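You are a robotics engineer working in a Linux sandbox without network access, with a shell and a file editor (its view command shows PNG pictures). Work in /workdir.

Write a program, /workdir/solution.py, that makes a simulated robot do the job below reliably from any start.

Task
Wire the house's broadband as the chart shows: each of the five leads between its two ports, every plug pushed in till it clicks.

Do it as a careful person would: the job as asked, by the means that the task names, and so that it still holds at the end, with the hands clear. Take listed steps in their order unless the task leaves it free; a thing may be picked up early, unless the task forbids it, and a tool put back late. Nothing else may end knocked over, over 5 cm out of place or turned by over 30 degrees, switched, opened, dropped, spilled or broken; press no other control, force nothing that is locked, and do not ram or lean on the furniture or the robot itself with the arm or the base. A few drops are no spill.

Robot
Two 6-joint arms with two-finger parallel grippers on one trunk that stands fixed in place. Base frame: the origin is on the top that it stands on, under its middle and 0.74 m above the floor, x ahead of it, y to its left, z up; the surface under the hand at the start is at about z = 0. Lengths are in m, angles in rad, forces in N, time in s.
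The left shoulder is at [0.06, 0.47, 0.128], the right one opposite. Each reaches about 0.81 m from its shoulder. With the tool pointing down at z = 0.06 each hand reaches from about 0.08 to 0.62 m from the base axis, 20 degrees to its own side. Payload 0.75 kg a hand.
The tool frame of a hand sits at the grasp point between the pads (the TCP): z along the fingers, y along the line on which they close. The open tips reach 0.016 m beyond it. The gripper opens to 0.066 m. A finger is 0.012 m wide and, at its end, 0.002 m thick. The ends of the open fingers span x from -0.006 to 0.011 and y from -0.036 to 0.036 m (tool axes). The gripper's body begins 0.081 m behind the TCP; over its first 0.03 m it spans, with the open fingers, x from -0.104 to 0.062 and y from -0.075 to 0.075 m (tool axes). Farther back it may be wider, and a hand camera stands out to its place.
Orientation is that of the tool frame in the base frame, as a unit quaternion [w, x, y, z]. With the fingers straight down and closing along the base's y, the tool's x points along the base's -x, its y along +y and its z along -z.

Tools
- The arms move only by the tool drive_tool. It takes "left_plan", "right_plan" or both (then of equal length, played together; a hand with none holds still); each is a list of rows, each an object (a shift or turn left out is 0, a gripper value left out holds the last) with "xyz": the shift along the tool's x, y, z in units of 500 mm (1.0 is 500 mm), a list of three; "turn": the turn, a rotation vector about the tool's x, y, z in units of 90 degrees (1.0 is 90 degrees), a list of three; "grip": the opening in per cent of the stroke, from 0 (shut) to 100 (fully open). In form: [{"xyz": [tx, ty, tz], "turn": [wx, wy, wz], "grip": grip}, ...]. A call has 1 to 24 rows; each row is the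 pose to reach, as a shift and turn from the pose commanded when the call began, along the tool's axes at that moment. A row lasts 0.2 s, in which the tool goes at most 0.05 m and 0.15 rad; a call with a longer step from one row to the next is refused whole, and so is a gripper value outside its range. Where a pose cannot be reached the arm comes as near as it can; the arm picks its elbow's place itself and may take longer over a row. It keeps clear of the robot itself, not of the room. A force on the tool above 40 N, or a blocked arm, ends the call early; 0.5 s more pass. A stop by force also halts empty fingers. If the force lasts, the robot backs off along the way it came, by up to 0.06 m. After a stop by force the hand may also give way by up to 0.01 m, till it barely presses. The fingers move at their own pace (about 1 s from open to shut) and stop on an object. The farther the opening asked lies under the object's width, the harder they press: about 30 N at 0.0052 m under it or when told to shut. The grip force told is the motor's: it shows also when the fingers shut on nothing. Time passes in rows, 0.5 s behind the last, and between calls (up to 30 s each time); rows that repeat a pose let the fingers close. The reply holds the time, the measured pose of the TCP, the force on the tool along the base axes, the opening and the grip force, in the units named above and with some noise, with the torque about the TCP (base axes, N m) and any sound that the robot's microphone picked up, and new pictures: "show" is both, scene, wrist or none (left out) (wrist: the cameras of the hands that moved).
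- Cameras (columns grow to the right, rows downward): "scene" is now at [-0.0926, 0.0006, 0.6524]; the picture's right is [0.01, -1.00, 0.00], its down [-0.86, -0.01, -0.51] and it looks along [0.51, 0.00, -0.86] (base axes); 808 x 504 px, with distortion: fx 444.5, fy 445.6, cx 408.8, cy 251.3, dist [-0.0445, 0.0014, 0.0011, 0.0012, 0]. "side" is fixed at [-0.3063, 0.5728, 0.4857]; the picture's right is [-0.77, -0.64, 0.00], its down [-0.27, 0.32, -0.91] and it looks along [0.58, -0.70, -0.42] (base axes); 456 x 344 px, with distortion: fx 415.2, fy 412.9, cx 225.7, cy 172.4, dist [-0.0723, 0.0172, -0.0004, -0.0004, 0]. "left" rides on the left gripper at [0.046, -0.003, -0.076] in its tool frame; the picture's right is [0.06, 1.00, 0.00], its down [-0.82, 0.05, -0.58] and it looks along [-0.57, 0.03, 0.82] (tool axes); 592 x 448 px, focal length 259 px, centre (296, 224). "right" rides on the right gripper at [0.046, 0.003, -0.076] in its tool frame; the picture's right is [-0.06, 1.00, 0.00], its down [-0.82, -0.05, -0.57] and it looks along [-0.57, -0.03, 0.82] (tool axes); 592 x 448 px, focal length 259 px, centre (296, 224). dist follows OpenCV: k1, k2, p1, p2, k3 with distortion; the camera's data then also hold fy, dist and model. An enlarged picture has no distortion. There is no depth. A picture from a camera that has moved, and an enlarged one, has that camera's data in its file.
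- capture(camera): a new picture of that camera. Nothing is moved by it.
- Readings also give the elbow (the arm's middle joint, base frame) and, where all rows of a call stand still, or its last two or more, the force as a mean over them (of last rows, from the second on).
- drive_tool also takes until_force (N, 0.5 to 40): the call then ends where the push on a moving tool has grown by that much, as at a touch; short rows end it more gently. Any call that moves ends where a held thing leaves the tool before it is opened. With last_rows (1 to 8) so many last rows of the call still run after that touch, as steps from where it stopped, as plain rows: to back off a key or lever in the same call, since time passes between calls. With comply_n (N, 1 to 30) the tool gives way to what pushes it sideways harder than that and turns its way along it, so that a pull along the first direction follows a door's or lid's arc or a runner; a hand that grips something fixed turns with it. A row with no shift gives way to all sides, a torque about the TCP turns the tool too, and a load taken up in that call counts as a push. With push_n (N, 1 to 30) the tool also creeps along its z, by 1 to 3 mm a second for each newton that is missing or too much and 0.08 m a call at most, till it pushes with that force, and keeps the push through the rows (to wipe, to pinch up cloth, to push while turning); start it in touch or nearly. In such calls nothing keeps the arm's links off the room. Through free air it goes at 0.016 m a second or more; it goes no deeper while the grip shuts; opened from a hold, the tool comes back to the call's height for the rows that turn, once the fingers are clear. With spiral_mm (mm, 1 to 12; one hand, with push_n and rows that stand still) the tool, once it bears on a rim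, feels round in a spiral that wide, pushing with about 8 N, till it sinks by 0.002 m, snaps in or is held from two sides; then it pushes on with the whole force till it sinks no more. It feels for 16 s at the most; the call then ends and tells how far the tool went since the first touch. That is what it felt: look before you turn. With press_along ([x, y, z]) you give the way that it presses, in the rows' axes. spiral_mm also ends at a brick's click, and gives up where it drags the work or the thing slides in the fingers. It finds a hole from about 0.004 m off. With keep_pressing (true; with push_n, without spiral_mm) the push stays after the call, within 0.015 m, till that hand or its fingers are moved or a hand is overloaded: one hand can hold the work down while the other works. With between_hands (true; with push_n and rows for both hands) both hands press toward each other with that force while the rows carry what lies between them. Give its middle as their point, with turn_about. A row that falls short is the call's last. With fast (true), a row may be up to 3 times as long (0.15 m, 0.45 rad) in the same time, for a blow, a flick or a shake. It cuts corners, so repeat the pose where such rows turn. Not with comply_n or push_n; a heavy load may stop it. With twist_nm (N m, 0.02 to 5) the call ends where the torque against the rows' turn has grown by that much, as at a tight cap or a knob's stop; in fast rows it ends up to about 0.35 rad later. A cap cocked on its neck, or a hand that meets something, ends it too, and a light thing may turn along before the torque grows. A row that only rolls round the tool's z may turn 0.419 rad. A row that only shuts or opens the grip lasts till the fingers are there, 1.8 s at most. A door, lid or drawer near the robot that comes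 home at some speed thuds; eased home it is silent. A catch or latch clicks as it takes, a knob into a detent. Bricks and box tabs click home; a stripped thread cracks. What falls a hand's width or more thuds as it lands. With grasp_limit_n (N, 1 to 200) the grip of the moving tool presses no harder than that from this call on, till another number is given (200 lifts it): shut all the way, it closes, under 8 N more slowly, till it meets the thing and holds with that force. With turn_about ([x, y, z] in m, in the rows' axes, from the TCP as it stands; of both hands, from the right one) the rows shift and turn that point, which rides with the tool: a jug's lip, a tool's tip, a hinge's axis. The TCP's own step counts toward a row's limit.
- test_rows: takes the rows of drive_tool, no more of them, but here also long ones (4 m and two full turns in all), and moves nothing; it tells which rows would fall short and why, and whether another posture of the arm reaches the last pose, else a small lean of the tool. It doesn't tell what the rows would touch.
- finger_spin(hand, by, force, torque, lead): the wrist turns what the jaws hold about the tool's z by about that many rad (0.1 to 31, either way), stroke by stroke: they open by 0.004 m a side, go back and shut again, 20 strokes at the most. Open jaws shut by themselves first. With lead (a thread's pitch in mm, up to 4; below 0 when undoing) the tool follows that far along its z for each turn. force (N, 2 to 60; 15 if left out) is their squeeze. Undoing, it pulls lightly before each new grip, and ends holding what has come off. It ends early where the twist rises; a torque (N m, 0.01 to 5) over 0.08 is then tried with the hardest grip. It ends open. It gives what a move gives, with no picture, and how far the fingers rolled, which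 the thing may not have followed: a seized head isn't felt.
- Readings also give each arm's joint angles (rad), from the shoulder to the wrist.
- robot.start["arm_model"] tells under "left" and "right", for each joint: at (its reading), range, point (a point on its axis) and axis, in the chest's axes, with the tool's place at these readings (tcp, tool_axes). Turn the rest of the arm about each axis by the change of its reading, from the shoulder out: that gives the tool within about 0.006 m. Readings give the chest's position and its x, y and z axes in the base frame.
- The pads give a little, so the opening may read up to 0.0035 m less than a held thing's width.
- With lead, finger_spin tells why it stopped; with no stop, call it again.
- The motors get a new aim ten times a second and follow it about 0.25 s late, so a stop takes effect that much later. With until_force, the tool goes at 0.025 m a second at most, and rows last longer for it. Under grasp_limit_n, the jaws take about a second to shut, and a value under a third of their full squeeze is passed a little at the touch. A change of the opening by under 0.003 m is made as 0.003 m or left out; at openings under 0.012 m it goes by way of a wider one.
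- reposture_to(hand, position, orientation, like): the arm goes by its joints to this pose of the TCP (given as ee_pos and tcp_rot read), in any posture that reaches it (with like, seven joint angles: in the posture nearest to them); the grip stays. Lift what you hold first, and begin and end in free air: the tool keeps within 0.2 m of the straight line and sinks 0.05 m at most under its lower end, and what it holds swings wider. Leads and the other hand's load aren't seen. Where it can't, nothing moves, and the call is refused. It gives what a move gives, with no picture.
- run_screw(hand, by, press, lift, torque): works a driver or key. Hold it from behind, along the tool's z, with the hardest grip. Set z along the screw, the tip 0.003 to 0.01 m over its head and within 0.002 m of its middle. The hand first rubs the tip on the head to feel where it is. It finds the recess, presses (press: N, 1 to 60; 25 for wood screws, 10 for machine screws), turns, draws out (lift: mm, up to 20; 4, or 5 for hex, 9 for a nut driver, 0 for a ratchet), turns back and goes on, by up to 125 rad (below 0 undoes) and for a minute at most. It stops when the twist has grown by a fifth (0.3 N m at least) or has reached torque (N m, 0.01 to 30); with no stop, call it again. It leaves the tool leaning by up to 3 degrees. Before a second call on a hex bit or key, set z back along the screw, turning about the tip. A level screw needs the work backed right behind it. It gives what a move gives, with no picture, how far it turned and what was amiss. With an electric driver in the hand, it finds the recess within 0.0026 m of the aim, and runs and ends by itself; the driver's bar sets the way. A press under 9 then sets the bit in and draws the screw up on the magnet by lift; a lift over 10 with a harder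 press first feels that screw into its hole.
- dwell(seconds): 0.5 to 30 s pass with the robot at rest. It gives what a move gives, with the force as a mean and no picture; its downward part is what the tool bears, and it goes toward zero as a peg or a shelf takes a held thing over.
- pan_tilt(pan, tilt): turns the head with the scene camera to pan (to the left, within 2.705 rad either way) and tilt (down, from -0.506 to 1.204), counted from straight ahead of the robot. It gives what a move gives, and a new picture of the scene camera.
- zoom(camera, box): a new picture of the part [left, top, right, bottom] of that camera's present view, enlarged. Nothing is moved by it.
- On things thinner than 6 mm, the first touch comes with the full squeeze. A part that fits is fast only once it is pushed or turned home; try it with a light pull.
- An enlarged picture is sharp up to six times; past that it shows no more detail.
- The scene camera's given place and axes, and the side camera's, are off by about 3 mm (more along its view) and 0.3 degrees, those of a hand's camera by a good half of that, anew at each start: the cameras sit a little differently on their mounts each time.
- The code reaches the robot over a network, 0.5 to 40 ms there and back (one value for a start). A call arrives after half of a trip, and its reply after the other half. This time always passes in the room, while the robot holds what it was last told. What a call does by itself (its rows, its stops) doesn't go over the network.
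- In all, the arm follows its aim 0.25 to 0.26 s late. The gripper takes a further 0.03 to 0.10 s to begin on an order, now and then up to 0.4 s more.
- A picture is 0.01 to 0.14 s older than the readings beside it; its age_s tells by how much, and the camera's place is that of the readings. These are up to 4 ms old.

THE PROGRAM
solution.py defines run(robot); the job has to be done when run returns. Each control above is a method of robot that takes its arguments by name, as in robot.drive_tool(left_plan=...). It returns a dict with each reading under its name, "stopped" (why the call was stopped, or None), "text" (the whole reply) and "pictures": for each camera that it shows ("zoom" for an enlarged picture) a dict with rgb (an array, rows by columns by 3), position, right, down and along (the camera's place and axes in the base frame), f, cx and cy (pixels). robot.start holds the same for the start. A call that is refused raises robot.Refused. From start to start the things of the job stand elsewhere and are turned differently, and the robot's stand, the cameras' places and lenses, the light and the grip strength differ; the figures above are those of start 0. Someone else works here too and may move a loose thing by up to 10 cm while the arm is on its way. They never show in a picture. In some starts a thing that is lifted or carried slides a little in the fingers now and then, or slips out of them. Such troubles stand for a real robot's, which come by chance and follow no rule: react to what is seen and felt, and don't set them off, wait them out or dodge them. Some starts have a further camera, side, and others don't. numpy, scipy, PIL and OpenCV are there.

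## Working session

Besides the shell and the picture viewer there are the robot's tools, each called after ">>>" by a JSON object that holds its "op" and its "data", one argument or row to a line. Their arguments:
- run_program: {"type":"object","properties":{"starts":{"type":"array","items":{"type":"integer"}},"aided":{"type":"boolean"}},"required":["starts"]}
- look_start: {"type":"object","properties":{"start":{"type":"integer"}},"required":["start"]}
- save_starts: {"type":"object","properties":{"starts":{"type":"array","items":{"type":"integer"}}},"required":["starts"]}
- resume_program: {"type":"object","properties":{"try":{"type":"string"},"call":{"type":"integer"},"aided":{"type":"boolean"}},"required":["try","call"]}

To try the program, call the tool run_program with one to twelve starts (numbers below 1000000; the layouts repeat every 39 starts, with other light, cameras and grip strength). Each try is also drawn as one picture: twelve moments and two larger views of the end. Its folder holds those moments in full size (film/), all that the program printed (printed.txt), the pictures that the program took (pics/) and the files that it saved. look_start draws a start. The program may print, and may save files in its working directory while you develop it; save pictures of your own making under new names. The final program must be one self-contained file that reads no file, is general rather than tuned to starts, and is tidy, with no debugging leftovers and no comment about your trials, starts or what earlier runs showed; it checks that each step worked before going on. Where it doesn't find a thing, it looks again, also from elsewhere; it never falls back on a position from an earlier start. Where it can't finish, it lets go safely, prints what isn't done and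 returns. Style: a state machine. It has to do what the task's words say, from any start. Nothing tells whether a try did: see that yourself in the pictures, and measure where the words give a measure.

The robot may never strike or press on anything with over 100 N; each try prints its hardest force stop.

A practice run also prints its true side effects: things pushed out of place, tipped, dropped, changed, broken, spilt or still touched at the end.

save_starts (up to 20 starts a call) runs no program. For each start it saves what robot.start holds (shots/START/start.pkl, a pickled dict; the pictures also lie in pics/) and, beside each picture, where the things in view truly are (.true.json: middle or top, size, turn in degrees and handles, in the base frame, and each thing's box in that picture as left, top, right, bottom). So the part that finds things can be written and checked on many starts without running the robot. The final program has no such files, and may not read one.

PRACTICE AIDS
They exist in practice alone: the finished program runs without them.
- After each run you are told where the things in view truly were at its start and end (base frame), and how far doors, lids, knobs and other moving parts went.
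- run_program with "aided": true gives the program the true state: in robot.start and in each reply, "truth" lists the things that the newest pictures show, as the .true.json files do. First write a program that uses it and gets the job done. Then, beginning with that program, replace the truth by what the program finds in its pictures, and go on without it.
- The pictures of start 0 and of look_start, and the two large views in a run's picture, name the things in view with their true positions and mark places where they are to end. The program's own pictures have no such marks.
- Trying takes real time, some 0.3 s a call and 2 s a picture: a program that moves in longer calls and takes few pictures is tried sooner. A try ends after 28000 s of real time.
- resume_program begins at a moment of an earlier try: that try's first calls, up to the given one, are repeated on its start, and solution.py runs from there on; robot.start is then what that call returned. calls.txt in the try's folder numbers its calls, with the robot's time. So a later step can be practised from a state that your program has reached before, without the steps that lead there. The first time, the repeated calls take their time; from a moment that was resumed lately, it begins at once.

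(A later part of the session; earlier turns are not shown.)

```bash
cd /workdir && ls -la . src dev runs && wc -l src/*.py && cat src/a_geom.py src/b_board.py
```

```text
.:
total 72
drwxr-xr-x  8 agent agent  4096 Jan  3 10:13 .
drwxr-xr-x 22 root  root   4096 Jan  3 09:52 ..
drwxr-xr-x  3 agent agent  4096 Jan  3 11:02 dev
drwxr-xr-x  2 agent agent  4096 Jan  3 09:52 pics
drwxr-xr-x 24 agent agent  4096 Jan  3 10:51 runs
drwxr-xr-x 29 agent agent  4096 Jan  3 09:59 shots
-rw-r--r--  1 agent agent 39208 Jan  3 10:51 solution.py
drwxr-xr-x  2 agent agent  4096 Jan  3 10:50 src
drwxr-xr-x  3 agent agent  4096 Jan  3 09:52 start0

dev:
total 260
drwxr-xr-x 3 agent agent   4096 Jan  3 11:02 .
drwxr-xr-x 8 agent agent   4096 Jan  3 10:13 ..
-rw-r--r-- 1 agent agent   1591 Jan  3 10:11 an1.py
-rw-r--r-- 1 agent agent   1085 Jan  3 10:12 an2.py
-rw-r--r-- 1 agent agent    900 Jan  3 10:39 an3.py
-rw-r--r-- 1 agent agent    465 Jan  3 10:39 an4.py
-rw-r--r-- 1 agent agent    555 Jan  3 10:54 an5.py
-rw-r--r-- 1 agent agent    522 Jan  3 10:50 build.py
-rw-r--r-- 1 agent agent 136612 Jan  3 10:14 cal.pkl
-rw-r--r-- 1 agent agent    612 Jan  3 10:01 cam.py
-rw-r--r-- 1 agent agent    873 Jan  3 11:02 cl.py
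-rw-r--r-- 1 agent agent   1518 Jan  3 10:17 col.py
-rw-r--r-- 1 agent agent   2045 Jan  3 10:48 fing.py
-rw-r--r-- 1 agent agent   1761 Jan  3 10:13 geo1.py
-rw-r--r-- 1 agent agent   1473 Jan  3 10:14 geo2.py
-rw-r--r-- 1 agent agent   3414 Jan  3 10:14 geo3.py
-rw-r--r-- 1 agent agent   4825 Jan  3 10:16 geo4.py
-rw-r--r-- 1 agent agent   1021 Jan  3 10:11 kin.py
-rw-r--r-- 1 agent agent   1678 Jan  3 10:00 lib0.py
-rw-r--r-- 1 agent agent    852 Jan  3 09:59 mont.py
-rw-r--r-- 1 agent agent   2516 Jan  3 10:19 t1.py
-rw-r--r-- 1 agent agent   2621 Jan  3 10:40 t2.py
-rw-r--r-- 1 agent agent    603 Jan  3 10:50 t3.py
-rw-r--r-- 1 agent agent    575 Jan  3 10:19 tb.py
-rw-r--r-- 1 agent agent    498 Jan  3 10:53 tc.py
-rw-r--r-- 1 agent agent   1461 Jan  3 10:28 th.py
-rw-r--r-- 1 agent agent   1076 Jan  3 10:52 ts.py
drwxr-xr-x 2 agent agent   4096 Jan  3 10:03 v
-rw-r--r-- 1 agent agent   1065 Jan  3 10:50 vis.py
-rw-r--r-- 1 agent agent   5190 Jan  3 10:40 x0.py

runs:
total 96
drwxr-xr-x 24 agent agent 4096 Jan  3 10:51 .
drwxr-xr-x  8 agent agent 4096 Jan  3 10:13 ..
drwxr-xr-x  4 agent agent 4096 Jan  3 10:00 003_start0
drwxr-xr-x  4 agent agent 4096 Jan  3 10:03 004_start0
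drwxr-xr-x  4 agent agent 4096 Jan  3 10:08 005_start0
drwxr-xr-x  4 agent agent 4096 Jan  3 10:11 006_start0
drwxr-xr-x  4 agent agent 4096 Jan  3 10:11 006_start6
drwxr-xr-x  4 agent agent 4096 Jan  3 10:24 007_start0
drwxr-xr-x  4 agent agent 4096 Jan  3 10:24 007_start1
drwxr-xr-x  4 agent agent 4096 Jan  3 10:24 007_start2
drwxr-xr-x  4 agent agent 4096 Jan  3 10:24 007_start6
drwxr-xr-x  4 agent agent 4096 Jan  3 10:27 008_start0
drwxr-xr-x  4 agent agent 4096 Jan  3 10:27 008_start6
drwxr-xr-x  4 agent agent 4096 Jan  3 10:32 009_start0
drwxr-xr-x  4 agent agent 4096 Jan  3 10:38 010_start0
drwxr-xr-x  4 agent agent 4096 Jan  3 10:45 011_start0
drwxr-xr-x  4 agent agent 4096 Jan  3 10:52 012_start1
drwxr-xr-x  4 agent agent 4096 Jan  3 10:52 012_start10
drwxr-xr-x  4 agent agent 4096 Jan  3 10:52 012_start3
drwxr-xr-x  4 agent agent 4096 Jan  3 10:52 012_start4
drwxr-xr-x  4 agent agent 4096 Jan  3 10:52 012_start5
drwxr-xr-x  4 agent agent 4096 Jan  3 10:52 012_start7
drwxr-xr-x  4 agent agent 4096 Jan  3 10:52 012_start8
drwxr-xr-x  4 agent agent 4096 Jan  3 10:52 012_start9

src:
total 64
drwxr-xr-x 2 agent agent  4096 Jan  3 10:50 .
drwxr-xr-x 8 agent agent  4096 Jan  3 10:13 ..
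-rw-r--r-- 1 agent agent  7956 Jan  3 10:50 a_geom.py
-rw-r--r-- 1 agent agent  4826 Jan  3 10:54 b_board.py
-rw-r--r-- 1 agent agent  9018 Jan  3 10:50 c_plug.py
-rw-r--r-- 1 agent agent  3461 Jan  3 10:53 d_chart.py
-rw-r--r-- 1 agent agent  4555 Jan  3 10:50 d_survey.py
-rw-r--r-- 1 agent agent 12879 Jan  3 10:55 e_arm.py
  200 src/a_geom.py
   96 src/b_board.py
  173 src/c_plug.py
   66 src/d_chart.py
   87 src/d_survey.py
  260 src/e_arm.py
  882 total
import itertools
from dataclasses import dataclass

import cv2
import numpy as np
from scipy import ndimage
from scipy.optimize import linear_sum_assignment
from scipy.spatial.transform import Rotation

MM = 0.001
DEG = np.pi / 180


# ------------------------------------------------------------------ geometry

def rot(vector):
    return Rotation.from_rotvec(vector).as_matrix()


def rotvec(matrix):
    return Rotation.from_matrix(matrix).as_rotvec()


def pose(position=(0, 0, 0), turn=(0, 0, 0)):
    """A 4 x 4 pose from a position and a rotation vector or matrix."""
    T = np.eye(4)
    T[:3, :3] = turn if np.ndim(turn) == 2 else rot(turn)
    T[:3, 3] = position
    return T


def flat_pose(x, y, z, yaw):
    return pose((x, y, z), (0, 0, yaw))


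def inv(T):
    return pose(-T[:3, :3].T @ T[:3, 3], T[:3, :3].T)


def move(T, points):
    return np.asarray(points) @ T[:3, :3].T + T[:3, 3]


def difference(A, B):
    """Shift and turn that take pose A to pose B, along the axes of A."""
    D = inv(A) @ B
    return np.r_[D[:3, 3], rotvec(D[:3, :3])]


def stepped(T, step):
    return T @ pose(step[:3], step[3:])


def spread_at(T, spread):
    """The covariance of a small step in one frame, given its spreads in a frame that lies at T in it."""
    R = T[:3, :3]
    A = np.block([[R, np.cross(T[:3, 3], R.T).T], [np.zeros((3, 3)), R]]) * spread
    return A @ A.T


def yaw_of(T):
    return np.arctan2(T[1, 0], T[0, 0])


def wrap(angle):
    return (angle + np.pi) % (2 * np.pi) - np.pi


def unit(v):
    return v / np.maximum(np.linalg.norm(v, axis=-1, keepdims=True), 1e-12)


def norm(v):
    return np.linalg.norm(v, axis=-1)


def grid(*axes):
    return np.stack(np.meshgrid(*axes, indexing="ij"), -1).reshape(-1, len(axes))


def blur(image, sigma):
    return cv2.GaussianBlur(np.asarray(image, np.float32), (0, 0), sigma)


def logs(rgb):
    return np.log(np.asarray(rgb, np.float32) + 5)


class View:
    """A picture without distortion, and the pose that is read for its camera."""

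    def __init__(self, picture):
        self.rgb = np.asarray(picture["rgb"], np.float32)[..., :3]
        self.height, self.width = self.rgb.shape[:2]
        self.f = float(picture["f"])
        self.centre = np.array([picture["cx"], picture["cy"]], float) - 0.5
        axes = np.array([picture["right"], picture["down"], picture["along"]], float).T
        self.T = pose(picture["position"], rot(rotvec(axes)))

    def pixels(self, points):
        """Where points, given in the camera's frame, fall in the picture."""
        return self.f * points[..., :2] / np.maximum(points[..., 2:], 1e-3) + self.centre

    def inside(self, pixels, margin=1):
        u, v = pixels[..., 0], pixels[..., 1]
        return (u >= margin) & (u <= self.width - 1 - margin) & (v >= margin) & (v <= self.height - 1 - margin)


def sample(image, pixels):
    """Bilinear samples of an image at an array of (column, row) places."""
    flat = np.asarray(pixels, np.float32).reshape(-1, 2)
    padded = np.zeros((-(-len(flat) // 1024) * 1024, 2), np.float32)
    padded[:len(flat)] = flat
    out = cv2.remap(image, padded.reshape(-1, 1024, 2), None, cv2.INTER_LINEAR, borderMode=cv2.BORDER_REPLICATE)
    return out.reshape((-1,) + image.shape[2:])[:len(flat)].reshape(pixels.shape[:-1] + image.shape[2:])


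# -------------------------------------------------------------- edge fitting

class Edges:
    """Points on a model's edges: place, direction, the side that counts as outward, the step in
    brightness expected that way (0: any change of colour), how far to search at most, and a tag."""

    def __init__(self):
        self.parts = []

    def line(self, start, end, outward, count, step=0, reach=1.0, tag=0):
        start, end = np.array(start, float), np.array(end, float)
        places = start + (end - start) * ((np.arange(count) + 0.5) / count)[:, None]
        self.parts.append(np.c_[places, np.tile(np.r_[unit(end - start), outward, step, reach, tag], (count, 1))])

    def table(self):
        return np.vstack(self.parts) if self.parts else np.zeros((0, 12))


def find_edges(view, T, table, reach, hidden=None):
    """Looks across each model edge for the picture's edge. Gives the image normals, the places found,
    which points could be looked at and which of them showed an edge."""
    points = move(T, table[:, :3])
    pixels = view.pixels(points)
    along = unit(view.pixels(move(T, table[:, :3] + 1e-4 * table[:, 3:6])) - pixels)
    normal = along[:, ::-1] * [1, -1]
    outward = view.pixels(move(T, table[:, :3] + 1e-4 * table[:, 6:9])) - pixels
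    normal *= np.where((normal * outward).sum(1) < 0, -1, 1)[:, None]
    limit = np.maximum(np.minimum(reach, table[:, 10]) * view.f / points[:, 2].clip(0.02), 1.6)
    half = int(min(limit.max(), 40)) + 3
    offsets = np.arange(-half, half + 1.0)
    lines = pixels[:, None] + offsets[:, None] * normal[:, None]
    profile = sum(sample(view.rgb, lines + k * along[:, None]) for k in (-1.2, 0, 1.2)) / 3
    slope = ndimage.gaussian_filter1d(profile, 0.8, axis=1, order=1)
    strength = np.where(table[:, 9:10] == 0, norm(slope) / np.sqrt(3), slope.mean(2) * table[:, 9:10])
    peak = np.zeros(strength.shape, bool)
    peak[:, 1:-1] = (strength[:, 1:-1] >= strength[:, :-2]) & (strength[:, 1:-1] > strength[:, 2:])
    peak &= (np.abs(offsets) <= limit[:, None]) & (strength > 1.5)
    merit = np.where(peak, np.sqrt(strength.clip(0)) * np.exp(-0.7 * (offsets / limit[:, None]) ** 2), 0)
    best = merit.argmax(1).clip(1, len(offsets) - 2)
    rows = np.arange(len(table))
    a, b, c = (strength[rows, best + k] for k in (-1, 0, 1))
    shift = offsets[best] + (0.5 * (a - c) / np.minimum(a - 2 * b + c, -1e-6)).clip(-1, 1)
    visible = view.inside(pixels, 3) & (points[:, 2] > 0.02)
    if hidden is not None:
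        visible &= sample(hidden, pixels) < 0.5
    return normal, pixels + shift[:, None] * normal, visible, visible & (merit[rows, best] > 0)


class Fit:
    """A model's pose in the camera's frame, and how well the picture bears it out."""

    def __init__(self, T, table, visible, agree, information):
        self.T, self.table, self.visible, self.agree, self.information = T, table, visible, agree, information

    def share(self, *tags):
        """The share of the visible edge points, of these tags or of all, that lie on edges."""
        chosen = self.visible & (np.isin(self.table[:, 11], tags) if tags else True)
        return (self.agree & chosen).sum() / max(chosen.sum(), 6)

    def count(self, *tags):
        return int((self.agree & np.isin(self.table[:, 11], tags)).sum())


def fit_edges(view, T, model, prior, reaches, hidden=None):
    """Moves the pose T (model to camera) till the edges of model(T) lie on the picture's.
    prior is (pose, spread or covariance of its six coordinates); reaches are search widths in m."""
    mean, spread = prior
    belief = np.linalg.inv(spread) if np.ndim(spread) == 2 else np.diag(1 / np.square(spread))
    for reach in reaches:
        table = model(T)
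        normal, found, visible, seen = find_edges(view, T, table, reach, hidden)
        tolerance = max(0.4 * reach * view.f / max(T[2, 3], 0.03), 0.7)
        for _ in range(4):
            points = move(T, table[:, :3])
            error = ((found - view.pixels(points)) * normal).sum(1)
            pull = np.c_[normal, -(normal * points[:, :2]).sum(1) / points[:, 2]] * view.f / points[:, 2:]
            pull = pull @ T[:3, :3]
            J = np.c_[pull, np.cross(table[:, :3], pull)]
            weight = seen / (1 + (error / tolerance) ** 2) ** 2 / (2 * tolerance) ** 2
            information = J.T @ (J * weight[:, None])
            T = stepped(T, np.linalg.solve(information + belief, J.T @ (weight * error) + belief @ difference(T, mean)))
    error = ((found - view.pixels(move(T, table[:, :3]))) * normal).sum(1)
    return Fit(T, table, visible, seen & (np.abs(error) < 1.5 * tolerance), information)


# ------------------------------------------------------------------ the board
# Its frame: origin in the middle of the port LAN 2, x into the ports, y to the left, z up.

PORTS = {"LINE": 181.2 * MM, "WAN": 80 * MM}
PORTS.update({f"LAN {k + 1}": (34 - 34 * k) * MM for k in range(4)})
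PORTS.update({f"ROOM {k + 1}": (-165.7 - 42 * k) * MM for k in range(4)})
PORT_Y = np.array(list(PORTS.values()))
FACE_STEP = np.array([-1 if name[1:3] == "AN" else 1 for name in PORTS])  # the router's face is the dark one
PORT_HEIGHT = 0.055
BOARD_ENDS = (-0.345, 0.25)


def port_pose(board, name):
    return board @ pose((0, PORTS[name], 0))


def port_edges(names):
    """The edges of these ports' holes and frames, tagged with the port's number."""
    edges = Edges()
    for number, name in enumerate(PORTS):
        if name not in names:
            continue
        y = PORTS[name]
        for x, w, h, step in ((-0.4 * MM, 6.5 * MM, 4.5 * MM, 1), (0, 11 * MM, 8.5 * MM, FACE_STEP[number])):
            for s in (-1, 1):
                edges.line((x, y + s * w, -0.85 * h), (x, y + s * w, 0.85 * h), (0, s, 0), 8, step, 3 * MM, number)
                edges.line((x, y - 0.85 * w, s * h), (x, y + 0.85 * w, s * h), (0, 0, s), 10, step, 3 * MM, number)
    return edges.table()


def port_scores(view, poses, table, hidden=None):
    """For each pose of the board (to the camera): how much of these edges the picture shows."""
    middle = poses[len(poses) // 2]
    table = table[view.inside(view.pixels(move(middle, table[:, :3])), -view.width / 3)][1::4]
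    if len(table) == 0:
        return np.zeros(len(poses))
    points = (table[:, None, :3] + [[-1.2 * MM], [1.2 * MM]] * table[:, None, 6:9]).astype(np.float32)
    distance = move(middle, table[:, :3])[:, 2].mean()
    grey = logs(blur(view.rgb.mean(2), max(0.6, 0.5 * MM * view.f / distance)))
    scores = []
    for part in np.array_split(poses.astype(np.float32), len(poses) // 2000 + 1):
        pixels = view.pixels(np.einsum("nij,pkj->npki", part[:, :3, :3], points, optimize=True)
                             + part[:, None, None, :3, 3])
        tones, usable = sample(grey, pixels), view.inside(pixels)
        if hidden is not None:
            usable &= sample(hidden, pixels) < 0.5
        steps = (tones[..., 1] - tones[..., 0]) * table[:, 9]
        scores.append(((steps.clip(-0.3, 0.3) - 0.05) * usable.all(2)).sum(1))
    return np.concatenate(scores)


def shifted(poses, shifts):
    """Each pose moved by each shift."""
    out = np.repeat(np.asarray(poses), len(shifts), 0)
    out[:, :3, 3] += np.tile(shifts, (len(poses), 1))
    return out


def find_board(view):
    """The board's pose from a picture of the head camera, or None."""
    to_camera = inv(view.T)
    xs, ys = np.arange(0.25, 0.65, MM), np.arange(-0.6, 0.6, MM)
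    places = np.c_[grid(xs, ys), np.full(len(xs) * len(ys), PORT_HEIGHT)]
    grey = logs(blur(view.rgb.mean(2), 0.7))

    def tone(dy, dz):
        return sample(grey, view.pixels(move(to_camera, places + [0, dy * MM, dz * MM]))).reshape(len(xs), len(ys))

    frame = np.min([tone(9, 0), tone(-9, 0), tone(0, 6.7), tone(0, -6.7)], 0)
    holes = (frame - np.max([tone(3, 0), tone(-3, 0)], 0)).clip(0, 0.4)
    candidates = []
    for yaw in np.arange(-15, 15.1, 0.4) * DEG:
        total = sum(np.roll(holes, (round(np.sin(yaw) * y / MM), -round(np.cos(yaw) * y / MM)), (0, 1)) for y in PORT_Y)
        i, j = np.unravel_index(total.argmax(), total.shape)
        candidates.append(to_camera @ flat_pose(xs[i], ys[j], PORT_HEIGHT, yaw))
    table = port_edges(PORTS)
    T = candidates[port_scores(view, np.array(candidates), table).argmax()]
    fit = fit_edges(view, T, lambda _: table, (T, [0.01, 0.01, 1e-4, 1e-3, 1e-3, 0.05]), np.array([2.5, 1.5, 1]) * MM)
    found = sum(fit.share(number) > 0.4 for number in range(len(PORTS)))
    return view.T @ fit.T if found >= 9 and fit.share() > 0.6 else None


def sight_ports(view, hidden, camera, board, names, spread):
    """Fits these ports in a picture of a hand's camera. spread tells how far the tool's pose may be off."""
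    to_camera, in_tool = inv(camera), camera @ inv(view.T) @ board
    reach = 3 * spread[0]
    across = np.linspace(-reach, reach, 1 + 2 * int(np.ceil(reach / MM)))
    turns = np.arange(-int(spread[5] / DEG), int(spread[5] / DEG) + 1) * 2.5 * DEG
    shifts = grid(across, across, [-reach / 2, 0, reach / 2])
    poses = shifted([to_camera @ pose(turn=(0, 0, turn)) @ in_tool for turn in turns], shifts)
    table = port_edges(names)
    scores = port_scores(view, poses, table, hidden) - 0.5 * (np.tile(norm(shifts), len(turns)) / reach) ** 2
    prior = to_camera @ in_tool, spread_at(inv(in_tool), spread)
    return fit_edges(view, poses[scores.argmax()], lambda _: table, prior, np.array([2, 1.4, 1, 0.7]) * MM, hidden)
```

```bash
cd /workdir && cat src/c_plug.py src/d_chart.py
```

```text
# ------------------------------------------------------------------ the plugs
# A plug's frame: origin in the middle of the boot's front face, x to the tip, z on the contacts' side.

NOSE = np.array([[-2, -5.9, -4], [13, 5.9, 4]]) * MM
BOOT = np.array([[-24, -7, -6], [0, 7, 6]]) * MM
TAIL = np.array([[-60, -3.5, -3.5], [-24, 3.5, 3.5]]) * MM
TIP = pose((NOSE[1, 0], 0, 0))
CONTACTS = np.array([10.25, 0, 4.05]) * MM
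CONTACT_YS = (np.arange(8) - 3.5) * 1.03 * MM
LYING_HEIGHT = BOOT[1, 2]
BOOT_SIDE, BOOT_FRONT, BOOT_BACK, NOSE_SIDE, NOSE_TIP, SLEEVE, CONTACT_SIDE, CONTACT_END = range(8)

# Hues as log(red / green) and log(blue / green), less those of the table top.
HUES = {"grey": (-0.06, 0.13), "blue": (-0.45, 0.62), "green": (-0.60, -0.39),
        "yellow": (0.13, -1.05), "red": (1.0, 0.03)}


def hue_of(tones):
    return tones[..., [0, 2]] - tones[..., 1:2]


def likeness(tones, colour):
    """From 0 to 1: how much these tones (logs less the table's) look like a lead's colour."""
    aim = np.array(HUES[colour], np.float32)
    size, hue = norm(aim), hue_of(tones)
    part = hue @ aim / size ** 2
    off = np.abs(hue @ (aim[::-1] * [1, -1]).astype(np.float32)) / size
    like = ((part - (0.5 if colour == "yellow" else 0.25)) / 0.3).clip(0, 1) * (2 - off / (0.05 + 0.13 * size)).clip(0, 1)
    if colour == "grey":
        like *= (3.2 - part).clip(0, 1) * ((tones[..., 1] + 1.3) / 0.3).clip(0, 1)
    return like


def behind(eye, points, box):
    """Which points this box hides from the eye."""
    rays = eye - points + 1e-9
    a, b = (box[0] - points) / rays, (box[1] - points) / rays
    leave = np.maximum(a, b).min(1)
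    return (leave > np.minimum(a, b).max(1)) & (leave > 0.002)


def outline_box(edges, eye, box, radius, tags):
    """Adds the outline of a box with rounded edges; tags are for its long, front and back edges."""
    middle, half = box.mean(0), (box[1] - box[0]) / 2 - radius
    for axis, signs in itertools.product(range(3), itertools.product((-1, 1), repeat=2)):
        corner, along = np.insert(signs, axis, 0), np.eye(3)[axis]
        place = middle + corner * half
        outward = unit(np.cross(along, eye - place))
        outward *= np.sign(outward @ corner)
        tag = tags[0] if axis == 0 else tags[1] if corner[0] > 0 else tags[2]
        if tag is not None and (outward * corner >= 0).all():
            place, span = place + radius * outward, 0.9 * half[axis] * along
            edges.line(place - span, place + span, outward, 14 if axis == 0 else 9, tag=tag)


def plug_edges(T, contacts=False):
    """The edges that a plug shows to a camera when its pose to the camera is T."""
    eye, edges = inv(T)[:3, 3], Edges()
    outline_box(edges, eye, BOOT, 1.7 * MM, (BOOT_SIDE, BOOT_FRONT, BOOT_BACK))
    outline_box(edges, eye, NOSE, 0.4 * MM, (NOSE_SIDE, NOSE_TIP, None))
    across = unit(np.cross([1, 0, 0], eye))
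    for s in (-across, across):
        edges.line([-26 * MM, 0, 0] + 4.5 * MM * s, [-33 * MM, 0, 0] + 3.2 * MM * s, s, 6, tag=SLEEVE)
    if contacts:
        x, _, z = CONTACTS
        for y, s in itertools.product(CONTACT_YS, (-1, 1)):
            side, end = y + s * 0.335 * MM, x + s * 2.2 * MM
            edges.line((x - 1.5 * MM, side, z), (x + 1.5 * MM, side, z), (0, s, 0), 2, 1, 0.35 * MM, CONTACT_SIDE)
            edges.line((end, y - 1e-5, z), (end, y + 1e-5, z), (s, 0, 0), 1, 1, 0.6 * MM, CONTACT_END)
    table = edges.table()
    points, on_boot = table[:, :3], table[:, 11] <= BOOT_BACK
    hidden = np.where(on_boot, behind(eye, points, NOSE.clip([0, -1, -1], 1)) | behind(eye, points, TAIL),
                      behind(eye, points, BOOT + [[-0.4 * MM], [0.4 * MM]]))
    return table[~hidden]


class Tones:
    """A picture as tones relative to the table top, smoothed to suit things at this distance."""

    def __init__(self, view, white, distance, hidden=None):
        self.view, self.hidden = view, hidden
        self.image = logs(blur(view.rgb, max(0.6, 0.35 * MM * view.f / distance))) - logs(white)

    def at(self, T, points, shifts=None):
        """Tones at a model's points, for each shift (camera's axes) if given, and whether they are in sight."""
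        points = move(T, points).astype(np.float32)
        if shifts is not None:
            points = points + shifts.astype(np.float32)[:, None]
        pixels = self.view.pixels(points).astype(np.float32)
        usable = self.view.inside(pixels)
        if self.hidden is not None:
            usable &= sample(self.hidden, pixels) < 0.5
        return sample(self.image, pixels), usable


def plug_scores(tones, T, shifts, colour, gap=1.3 * MM):
    """How well a plug of this colour shows at pose T, moved by each of the shifts: up to 1."""
    table = plug_edges(T)[::2]
    tag = table[:, 11]
    inner, usable = tones.at(T, table[:, :3] - gap * table[:, 6:9], shifts)
    outer, _ = tones.at(T, table[:, :3] + gap * table[:, 6:9], shifts)
    on_nose = np.isin(tag, (NOSE_SIDE, NOSE_TIP))
    fits = np.where(on_nose, np.maximum(likeness(inner, "grey"), 0.5 * (tag == NOSE_TIP)), likeness(inner, colour))
    step = inner - outer
    contrast = (norm(hue_of(step)) / np.where(on_nose, 0.12, 0.6 * norm(np.array(HUES[colour]))))
    contrast = np.maximum(contrast, np.abs(step[..., 1]) / (0.3 if colour == "grey" else 0.8)).clip(0, 1)
    score = (fits * (0.25 + 0.75 * contrast) * usable).mean(1)
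    nose, _ = tones.at(T, grid([3.5 * MM, 6.5 * MM], [-2.5 * MM, 2.5 * MM], [3 * MM]), shifts)
    boot, _ = tones.at(T, grid(np.array([-20, -12, -4]) * MM, [-3.5 * MM, 3.5 * MM], [5 * MM]), shifts)
    paler = ((nose[..., 2].mean(1) - np.median(boot[..., 2], 1)) / (0.1 if colour == "blue" else 0.25)).clip(0, 1)
    return 0.6 * score + 0.2 * likeness(boot, colour).mean(1) + 0.2 * likeness(nose, "grey").mean(1) * paler


def find_contacts(view, T, reach):
    """Moves a plug's pose onto the stripes of its contacts. Gives that pose and the match, up to 1."""
    step, tones, best = 0.1 * MM, logs(view.rgb[..., 2]), (T, -1.0)
    xs, ys = np.arange(-36, 28) * step, np.arange(-54, 55) * step
    stripes = np.abs(ys[:, None] - CONTACT_YS).min(1) < 0.335 * MM
    pattern = -blur(np.outer(np.abs(xs) < 2.2 * MM, stripes), 1.5)
    more = int(reach / step)
    xs, ys = np.arange(-36 - more, 28 + more) * step, np.arange(-54 - more, 55 + more) * step
    for scale in (0.94, 1, 1.06):
        P = pose(move(T, CONTACTS) * (scale - 1)) @ T
        plane = sample(tones, view.pixels(move(P, CONTACTS + grid(xs, ys, [0])))).reshape(len(xs), len(ys))
        match = cv2.matchTemplate(plane - blur(plane, 8), pattern - blur(pattern, 8), cv2.TM_CCOEFF_NORMED)
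        i, j = np.unravel_index(match.argmax(), match.shape)
        if match[i, j] > best[1]:
            found = move(P, CONTACTS + [(i - more) * step, (j - more) * step, 0])
            here = move(P, CONTACTS)
            best = pose(found * here[2] / found[2] - here) @ P, float(match[i, j])
    return best


def best_poses(tones, poses, shifts, colour, count):
    """The best few (score, pose) among the poses moved by the shifts, no two of them alike."""
    found = []
    for T in poses:
        scores = plug_scores(tones, T, shifts, colour)
        found.append((float(scores.max()), pose(shifts[scores.argmax()]) @ T))
    kept = []
    for score, T in sorted(found, key=lambda entry: -entry[0]):
        if all(norm(difference(T, other) * [1, 1, 1, 0.02, 0.02, 0.02]) > 2.5 * MM for _, other in kept):
            kept.append((score, T))
    return kept[:count]


def fit_plug(tones, T, colour, spread, reach):
    """Refines a plug's pose in a close picture; spread tells how far each coordinate may be off.
    Gives the fit, and whether the contacts show."""
    view, prior = tones.view, (T, np.array(spread, float))
    anchored, match = find_contacts(view, T, reach)
    if match < 0.55:
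        return fit_edges(view, T, plug_edges, prior, np.array([1.8, 1.3, 0.9, 0.6]) * MM, tones.hidden), False
    pitches = np.arange(-30, 31, 2) * DEG
    poses = [anchored @ pose(CONTACTS, (0, pitch, 0)) @ pose(-CONTACTS) for pitch in pitches]
    across = np.linspace(-4, 4, 9) * MM
    steps = [norm(tones.at(P, grid([-1.5 * MM], across, [5.9 * MM]))[0].mean(0)
                  - tones.at(P, grid([4 * MM], across, [4 * MM]))[0].mean(0)) for P in poses]
    scores = [plug_scores(tones, P, np.zeros((1, 3)), colour, 0.7 * MM)[0] for P in poses]
    T = poses[np.argmax(scores + 0.2 * np.array(steps) / max(steps) - 0.1 * pitches ** 2)]
    reaches = np.array([1, 0.8, 0.6, 0.4, 0.3]) * MM
    return fit_edges(view, T, lambda P: plug_edges(P, True), prior, reaches, tones.hidden), True


def plug_mask(view, T):
    """What a plug at this pose hides in a picture."""
    mask = np.zeros((view.height, view.width), np.uint8)
    for box in (NOSE, BOOT):
        corners = view.pixels(move(T, grid(*(box + [[-0.3 * MM], [0.3 * MM]]).T)))
        cv2.fillConvexPoly(mask, cv2.convexHull(corners.round().astype(np.int32)), 1)
    return mask.astype(np.float32)


# ------------------------------------------------------------------ the chart

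CHART_BEHIND = 0.205  # about how far it stands behind the ports


def outline(ink, width):
    """What some writing looks like, whatever its size."""
    rows, columns = np.nonzero(ink)
    ink = ink[rows.min():rows.max() + 1, columns.min():columns.max() + 1].astype(np.float32)
    small = blur(cv2.resize(ink, (width, 18), interpolation=cv2.INTER_AREA), 1).ravel()
    return unit(small - small.mean())


def text_match(ink, text):
    """How much this writing looks like the text: up to 1."""
    matches = []
    for font in (cv2.FONT_HERSHEY_SIMPLEX, cv2.FONT_HERSHEY_COMPLEX):
        page = cv2.putText(np.zeros((120, 400), np.uint8), text, (20, 90), font, 3, 255, 9)
        matches.append(outline(ink, 13 * len(text)) @ outline(page > 127, 13 * len(text)))
    return max(matches)


def name_matches(ink):
    """How much a label looks like each port's name."""
    columns = np.flatnonzero(ink.any(0))
    widest = np.diff(columns).argmax()
    spaced = np.diff(columns)[widest] > 0.28 * ink.any(1).sum()
    parts = np.hsplit(ink, [columns[widest] + 1]) if spaced else [ink]
    return [np.mean([text_match(*pair) for pair in zip(parts, name.split())]) if len(parts) == len(name.split()) else 0
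            for name in PORTS]


def read_chart(view, board):
    """The two ports of each lead, the left one first, as the chart gives them; None if it can't be read."""
    zs, ys = np.arange(0.36, -0.06, -MM), np.arange(0.45, -0.55, -MM)
    places = grid(zs, ys, [CHART_BEHIND])[:, ::-1]
    sheet = sample(blur(view.rgb, 0.5), view.pixels(move(inv(view.T) @ board, places))).reshape(len(zs), len(ys), 3)
    tones = logs(sheet) - logs(cv2.morphologyEx(blur(sheet, 1.5), cv2.MORPH_CLOSE, np.ones((45, 45), np.uint8)))
    _, marks, boxes, _ = cv2.connectedComponentsWithStats((tones.min(2) < -0.2).astype(np.uint8))
    bars = [k for k, (_, _, w, h, _) in enumerate(boxes) if 100 < w < 220 and 12 < h < w / 3]
    groups = [[k for k in bars if np.abs(boxes[k, [0, 2]] - boxes[first, [0, 2]]).max() < 20] for first in bars]
    bars = max(groups, key=len, default=[])
    if len(bars) != len(HUES):
        return None
    _, letters, sizes, middles = cv2.connectedComponentsWithStats((tones.max(2) < -0.6).astype(np.uint8))
    hues, labels = [], []
    for bar in bars:
        rows, columns = np.nonzero(marks == bar)
        hues.append(hue_of(np.median(tones[rows, columns][columns < columns.min() + 15], 0)))
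        for end, side in ((columns.min(), -1), (columns.max(), 1)):
            level = rows[np.abs(columns - end) < 12].mean()
            away = (middles[:, 0] - end) * side
            word = (away > 0) & (away < 135) & (np.abs(middles[:, 1] - level) < 13) & (np.abs(sizes[:, 3] - 25) < 14)
            if not word.any():
                return None
            labels.append(name_matches(word[letters]))
    match = np.array(labels)
    rows, chosen = linear_sum_assignment(-match)
    trace("chart", match[rows, chosen], match[rows, chosen] - np.sort(match, 1)[:, -2])
    if (match[rows, chosen] < np.maximum(match.max(1) - 0.1, 0.35)).any():
        return None
    names = np.array(list(PORTS))[chosen].reshape(-1, 2).tolist()
    _, colours = linear_sum_assignment(norm(np.array(hues)[:, None] - np.array(list(HUES.values()))))
    return {list(HUES)[colour]: sorted(pair, key=lambda name: -PORTS[name]) for colour, pair in zip(colours, names)}
```

```bash
cd /workdir && cat src/d_survey.py dev/build.py dev/vis.py dev/mont.py
```

```text
# ------------------------------------------------- what the head camera shows

BOARD_FRONT = 0.02                # how far the wooden base stands out before the ports
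TABLE = (0.04, 0.62, -0.56, 0.56)  # the part of the top that is searched: x from, x to, y from, y to


class Head:
    def __init__(self, robot):
        self.robot, self.view = robot, None

    def turn(self, pan, tilt):
        self.view = View(self.robot.pan_tilt(pan=pan, tilt=tilt)["pictures"]["scene"])

    def zoom(self, points):
        """An enlarged picture that holds these points."""
        pixels = self.view.pixels(move(inv(self.view.T), points))
        size = np.array([self.view.width, self.view.height])
        half = size / 2 * np.clip((np.ptp(pixels, axis=0) / size).max(), 1 / 6, 1)
        middle = ((pixels.min(0) + pixels.max(0)) / 2).clip(half, size - half)
        box = np.r_[middle - half, middle + half].round().astype(int).tolist()
        return View(self.robot.zoom(camera="scene", box=box)["pictures"]["zoom"])


@dataclass
class Plug:
    colour: str
    T: np.ndarray
    score: float


class Survey:
    """The table as some pictures show it: where each lead's colour lies, and the loose plugs."""

    def __init__(self, views, board):
        self.xs, self.ys = np.arange(*TABLE[:2], MM), np.arange(*TABLE[2:], MM)
        self.places = grid(self.xs, self.ys, [LYING_HEIGHT]).reshape(len(self.xs), len(self.ys), 3)
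        on_board = move(inv(board), self.places)
        beside = (on_board[..., 1] < BOARD_ENDS[0]) | (on_board[..., 1] > BOARD_ENDS[1])
        searched = (on_board[..., 0] < 0.025) | beside
        self.open = (on_board[..., 0] < -BOARD_FRONT) | beside
        margins = []
        for view in views:
            pixels = view.pixels(move(inv(view.T), self.places))
            margins.append(np.minimum(pixels, [view.width - 1, view.height - 1] - pixels).min(2))
        self.source = np.where(searched & (np.max(margins, 0) > 1), np.argmax(margins, 0), -1)
        self.white = np.median(np.concatenate([
            sample(view.rgb, view.pixels(move(inv(view.T), self.places[self.open & (self.source == k)][::17])))
            for k, view in enumerate(views)]), 0)
        self.tones = [Tones(view, self.white, 0.75) for view in views]
        image = np.zeros(self.places.shape, np.float32)
        for k, tones in enumerate(self.tones):
            image[self.source == k] = tones.at(inv(tones.view.T), self.places[self.source == k])[0]
        self.maps = {colour: likeness(image, colour) for colour in HUES}
        self.plugs = {colour: self.find_plugs(colour) for colour in HUES}

    def find_plugs(self, colour):
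        """The plugs of a colour, the clearest first."""
        thick = blur(self.maps[colour], 3.5)
        peaks = np.argwhere((thick > 0.55) & (thick == ndimage.maximum_filter(thick, 21)) & (self.source >= 0))
        taken, found = [], []
        for i, j in sorted(peaks.tolist(), key=lambda at: (not self.open[at[0], at[1]], -thick[at[0], at[1]])):
            place, tones = self.places[i, j], self.tones[self.source[i, j]]
            if len(taken) == 18 or any(norm(place - other) < 10 * MM for other in taken):
                continue
            taken.append(place)
            to_camera = inv(tones.view.T)
            poses = [to_camera @ pose(place, (0, 0, yaw)) @ pose(-BOOT.mean(0)) for yaw in np.arange(0, 360, 12) * DEG]
            near = grid(np.arange(-12, 13, 2), np.arange(-12, 13, 2), [0])
            near = near[thick[(i + near[:, 0]).clip(0, len(self.xs) - 1), (j + near[:, 1]).clip(0, len(self.ys) - 1)] > 0.45]
            score, T = best_poses(tones, poses, near * MM @ to_camera[:3, :3].T, colour, 1)[0]
            if score > 0.4:
                poses = [T @ pose(turn=(0, 0, yaw)) for yaw in np.arange(-9, 10, 3) * DEG]
                near = grid(np.arange(-3, 3.1, 0.75), np.arange(-3, 3.1, 0.75), [0])
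                score, T = best_poses(tones, poses, near * MM @ to_camera[:3, :3].T, colour, 1)[0]
                found.append(Plug(colour, tones.view.T @ T, score))
        plugs = []
        for plug in sorted(found, key=lambda plug: -plug.score):
            middle = move(plug.T, BOOT.mean(0))
            if plug.score > 0.55 and all(norm(move(other.T, BOOT.mean(0)) - middle) > 12 * MM for other in plugs):
                plugs.append(plug)
        return plugs

    def at(self, image, points):
        """A map's values at places on the table."""
        return sample(image.astype(np.float32), (points[..., 1::-1] - [self.ys[0], self.xs[0]]) / MM)
import sys,glob,re
final='--final' in sys.argv
parts=[open(f).read() for f in sorted(glob.glob('/workdir/src/*.py'))]
extra=[open('/workdir/dev/'+f).read() for f in sys.argv[1:] if f[0]!='-']
s=''.join(parts)
if final:
    s=''.join(l for l in s.splitlines(True) if not l.strip().startswith('trace('))
    assert 'trace' not in s
elif not any('def trace' in e for e in extra): s+='\n\ndef trace(*a,**k): pass\n'
s+=''.join('\n\n'+e for e in extra)
compile(s,'solution.py','exec')
open('/workdir/solution.py','w').write(s)
import sys,json,glob,os,pickle
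sys.path.insert(0,'/workdir/dev')
import numpy as np,cv2
from mont import mont
np.set_printoptions(precision=2,suppress=True,linewidth=170)
def loadpic(p):
    p=p[:-4] if p.endswith('.png') else p
    d=json.load(open(p+'.json')); d['rgb']=cv2.imread(p+'.png')[...,::-1].copy(); return d
def src(*names):
    g={"trace":lambda *a,**k:None,"__name__":"__main__"}
    for f in sorted(glob.glob('/workdir/src/*.py')):
        if not names or any(n in f for n in names): exec(compile(open(f).read(),f,'exec'),g)
    return g
def draw(view,fit,scale=1,im=None):
    if im is None:
        im=np.ascontiguousarray(view.rgb[...,::-1].astype(np.uint8))
        if scale!=1: im=cv2.resize(im,None,fx=scale,fy=scale,interpolation=cv2.INTER_CUBIC)
    px=view.pixels(fit.table[:,:3]@fit.T[:3,:3].T+fit.T[:3,3])
    for p,v,a in zip(px,fit.visible,fit.agree):
        p=(p+.5)*scale-.5
        if abs(p).max()<5000: cv2.circle(im,(int(p[0]*8),int(p[1]*8)),10,(0,255,0) if a else (255,0,255) if v else (255,128,0),-1,cv2.LINE_AA,3)
    return im
import sys,cv2,numpy as np
def mont(ims,cols,scale=1,labels=None):
    ims=[cv2.imread(i) if isinstance(i,str) else i for i in ims]
    h=max(i.shape[0] for i in ims); w=max(i.shape[1] for i in ims)
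    rows=(len(ims)+cols-1)//cols
    out=np.zeros((rows*h,cols*w,3),np.uint8)
    for k,i in enumerate(ims):
        i=i.copy()
        if labels: cv2.putText(i,str(labels[k]),(5,int(22/scale)),0,0.7/scale,(0,0,255),max(1,int(2/scale)))
        out[k//cols*h:k//cols*h+i.shape[0],k%cols*w:k%cols*w+i.shape[1]]=i
    return cv2.resize(out,None,fx=scale,fy=scale,interpolation=cv2.INTER_AREA if scale<1 else cv2.INTER_CUBIC)
if __name__=='__main__':
    out,cols,scale=sys.argv[1],int(sys.argv[2]),float(sys.argv[3])
    fs=sys.argv[4:]
    cv2.imwrite(out,mont(fs,cols,scale,[f.split('/')[-1][:-4] if 'shots' not in f else f.split('/')[1] for f in fs]))
```

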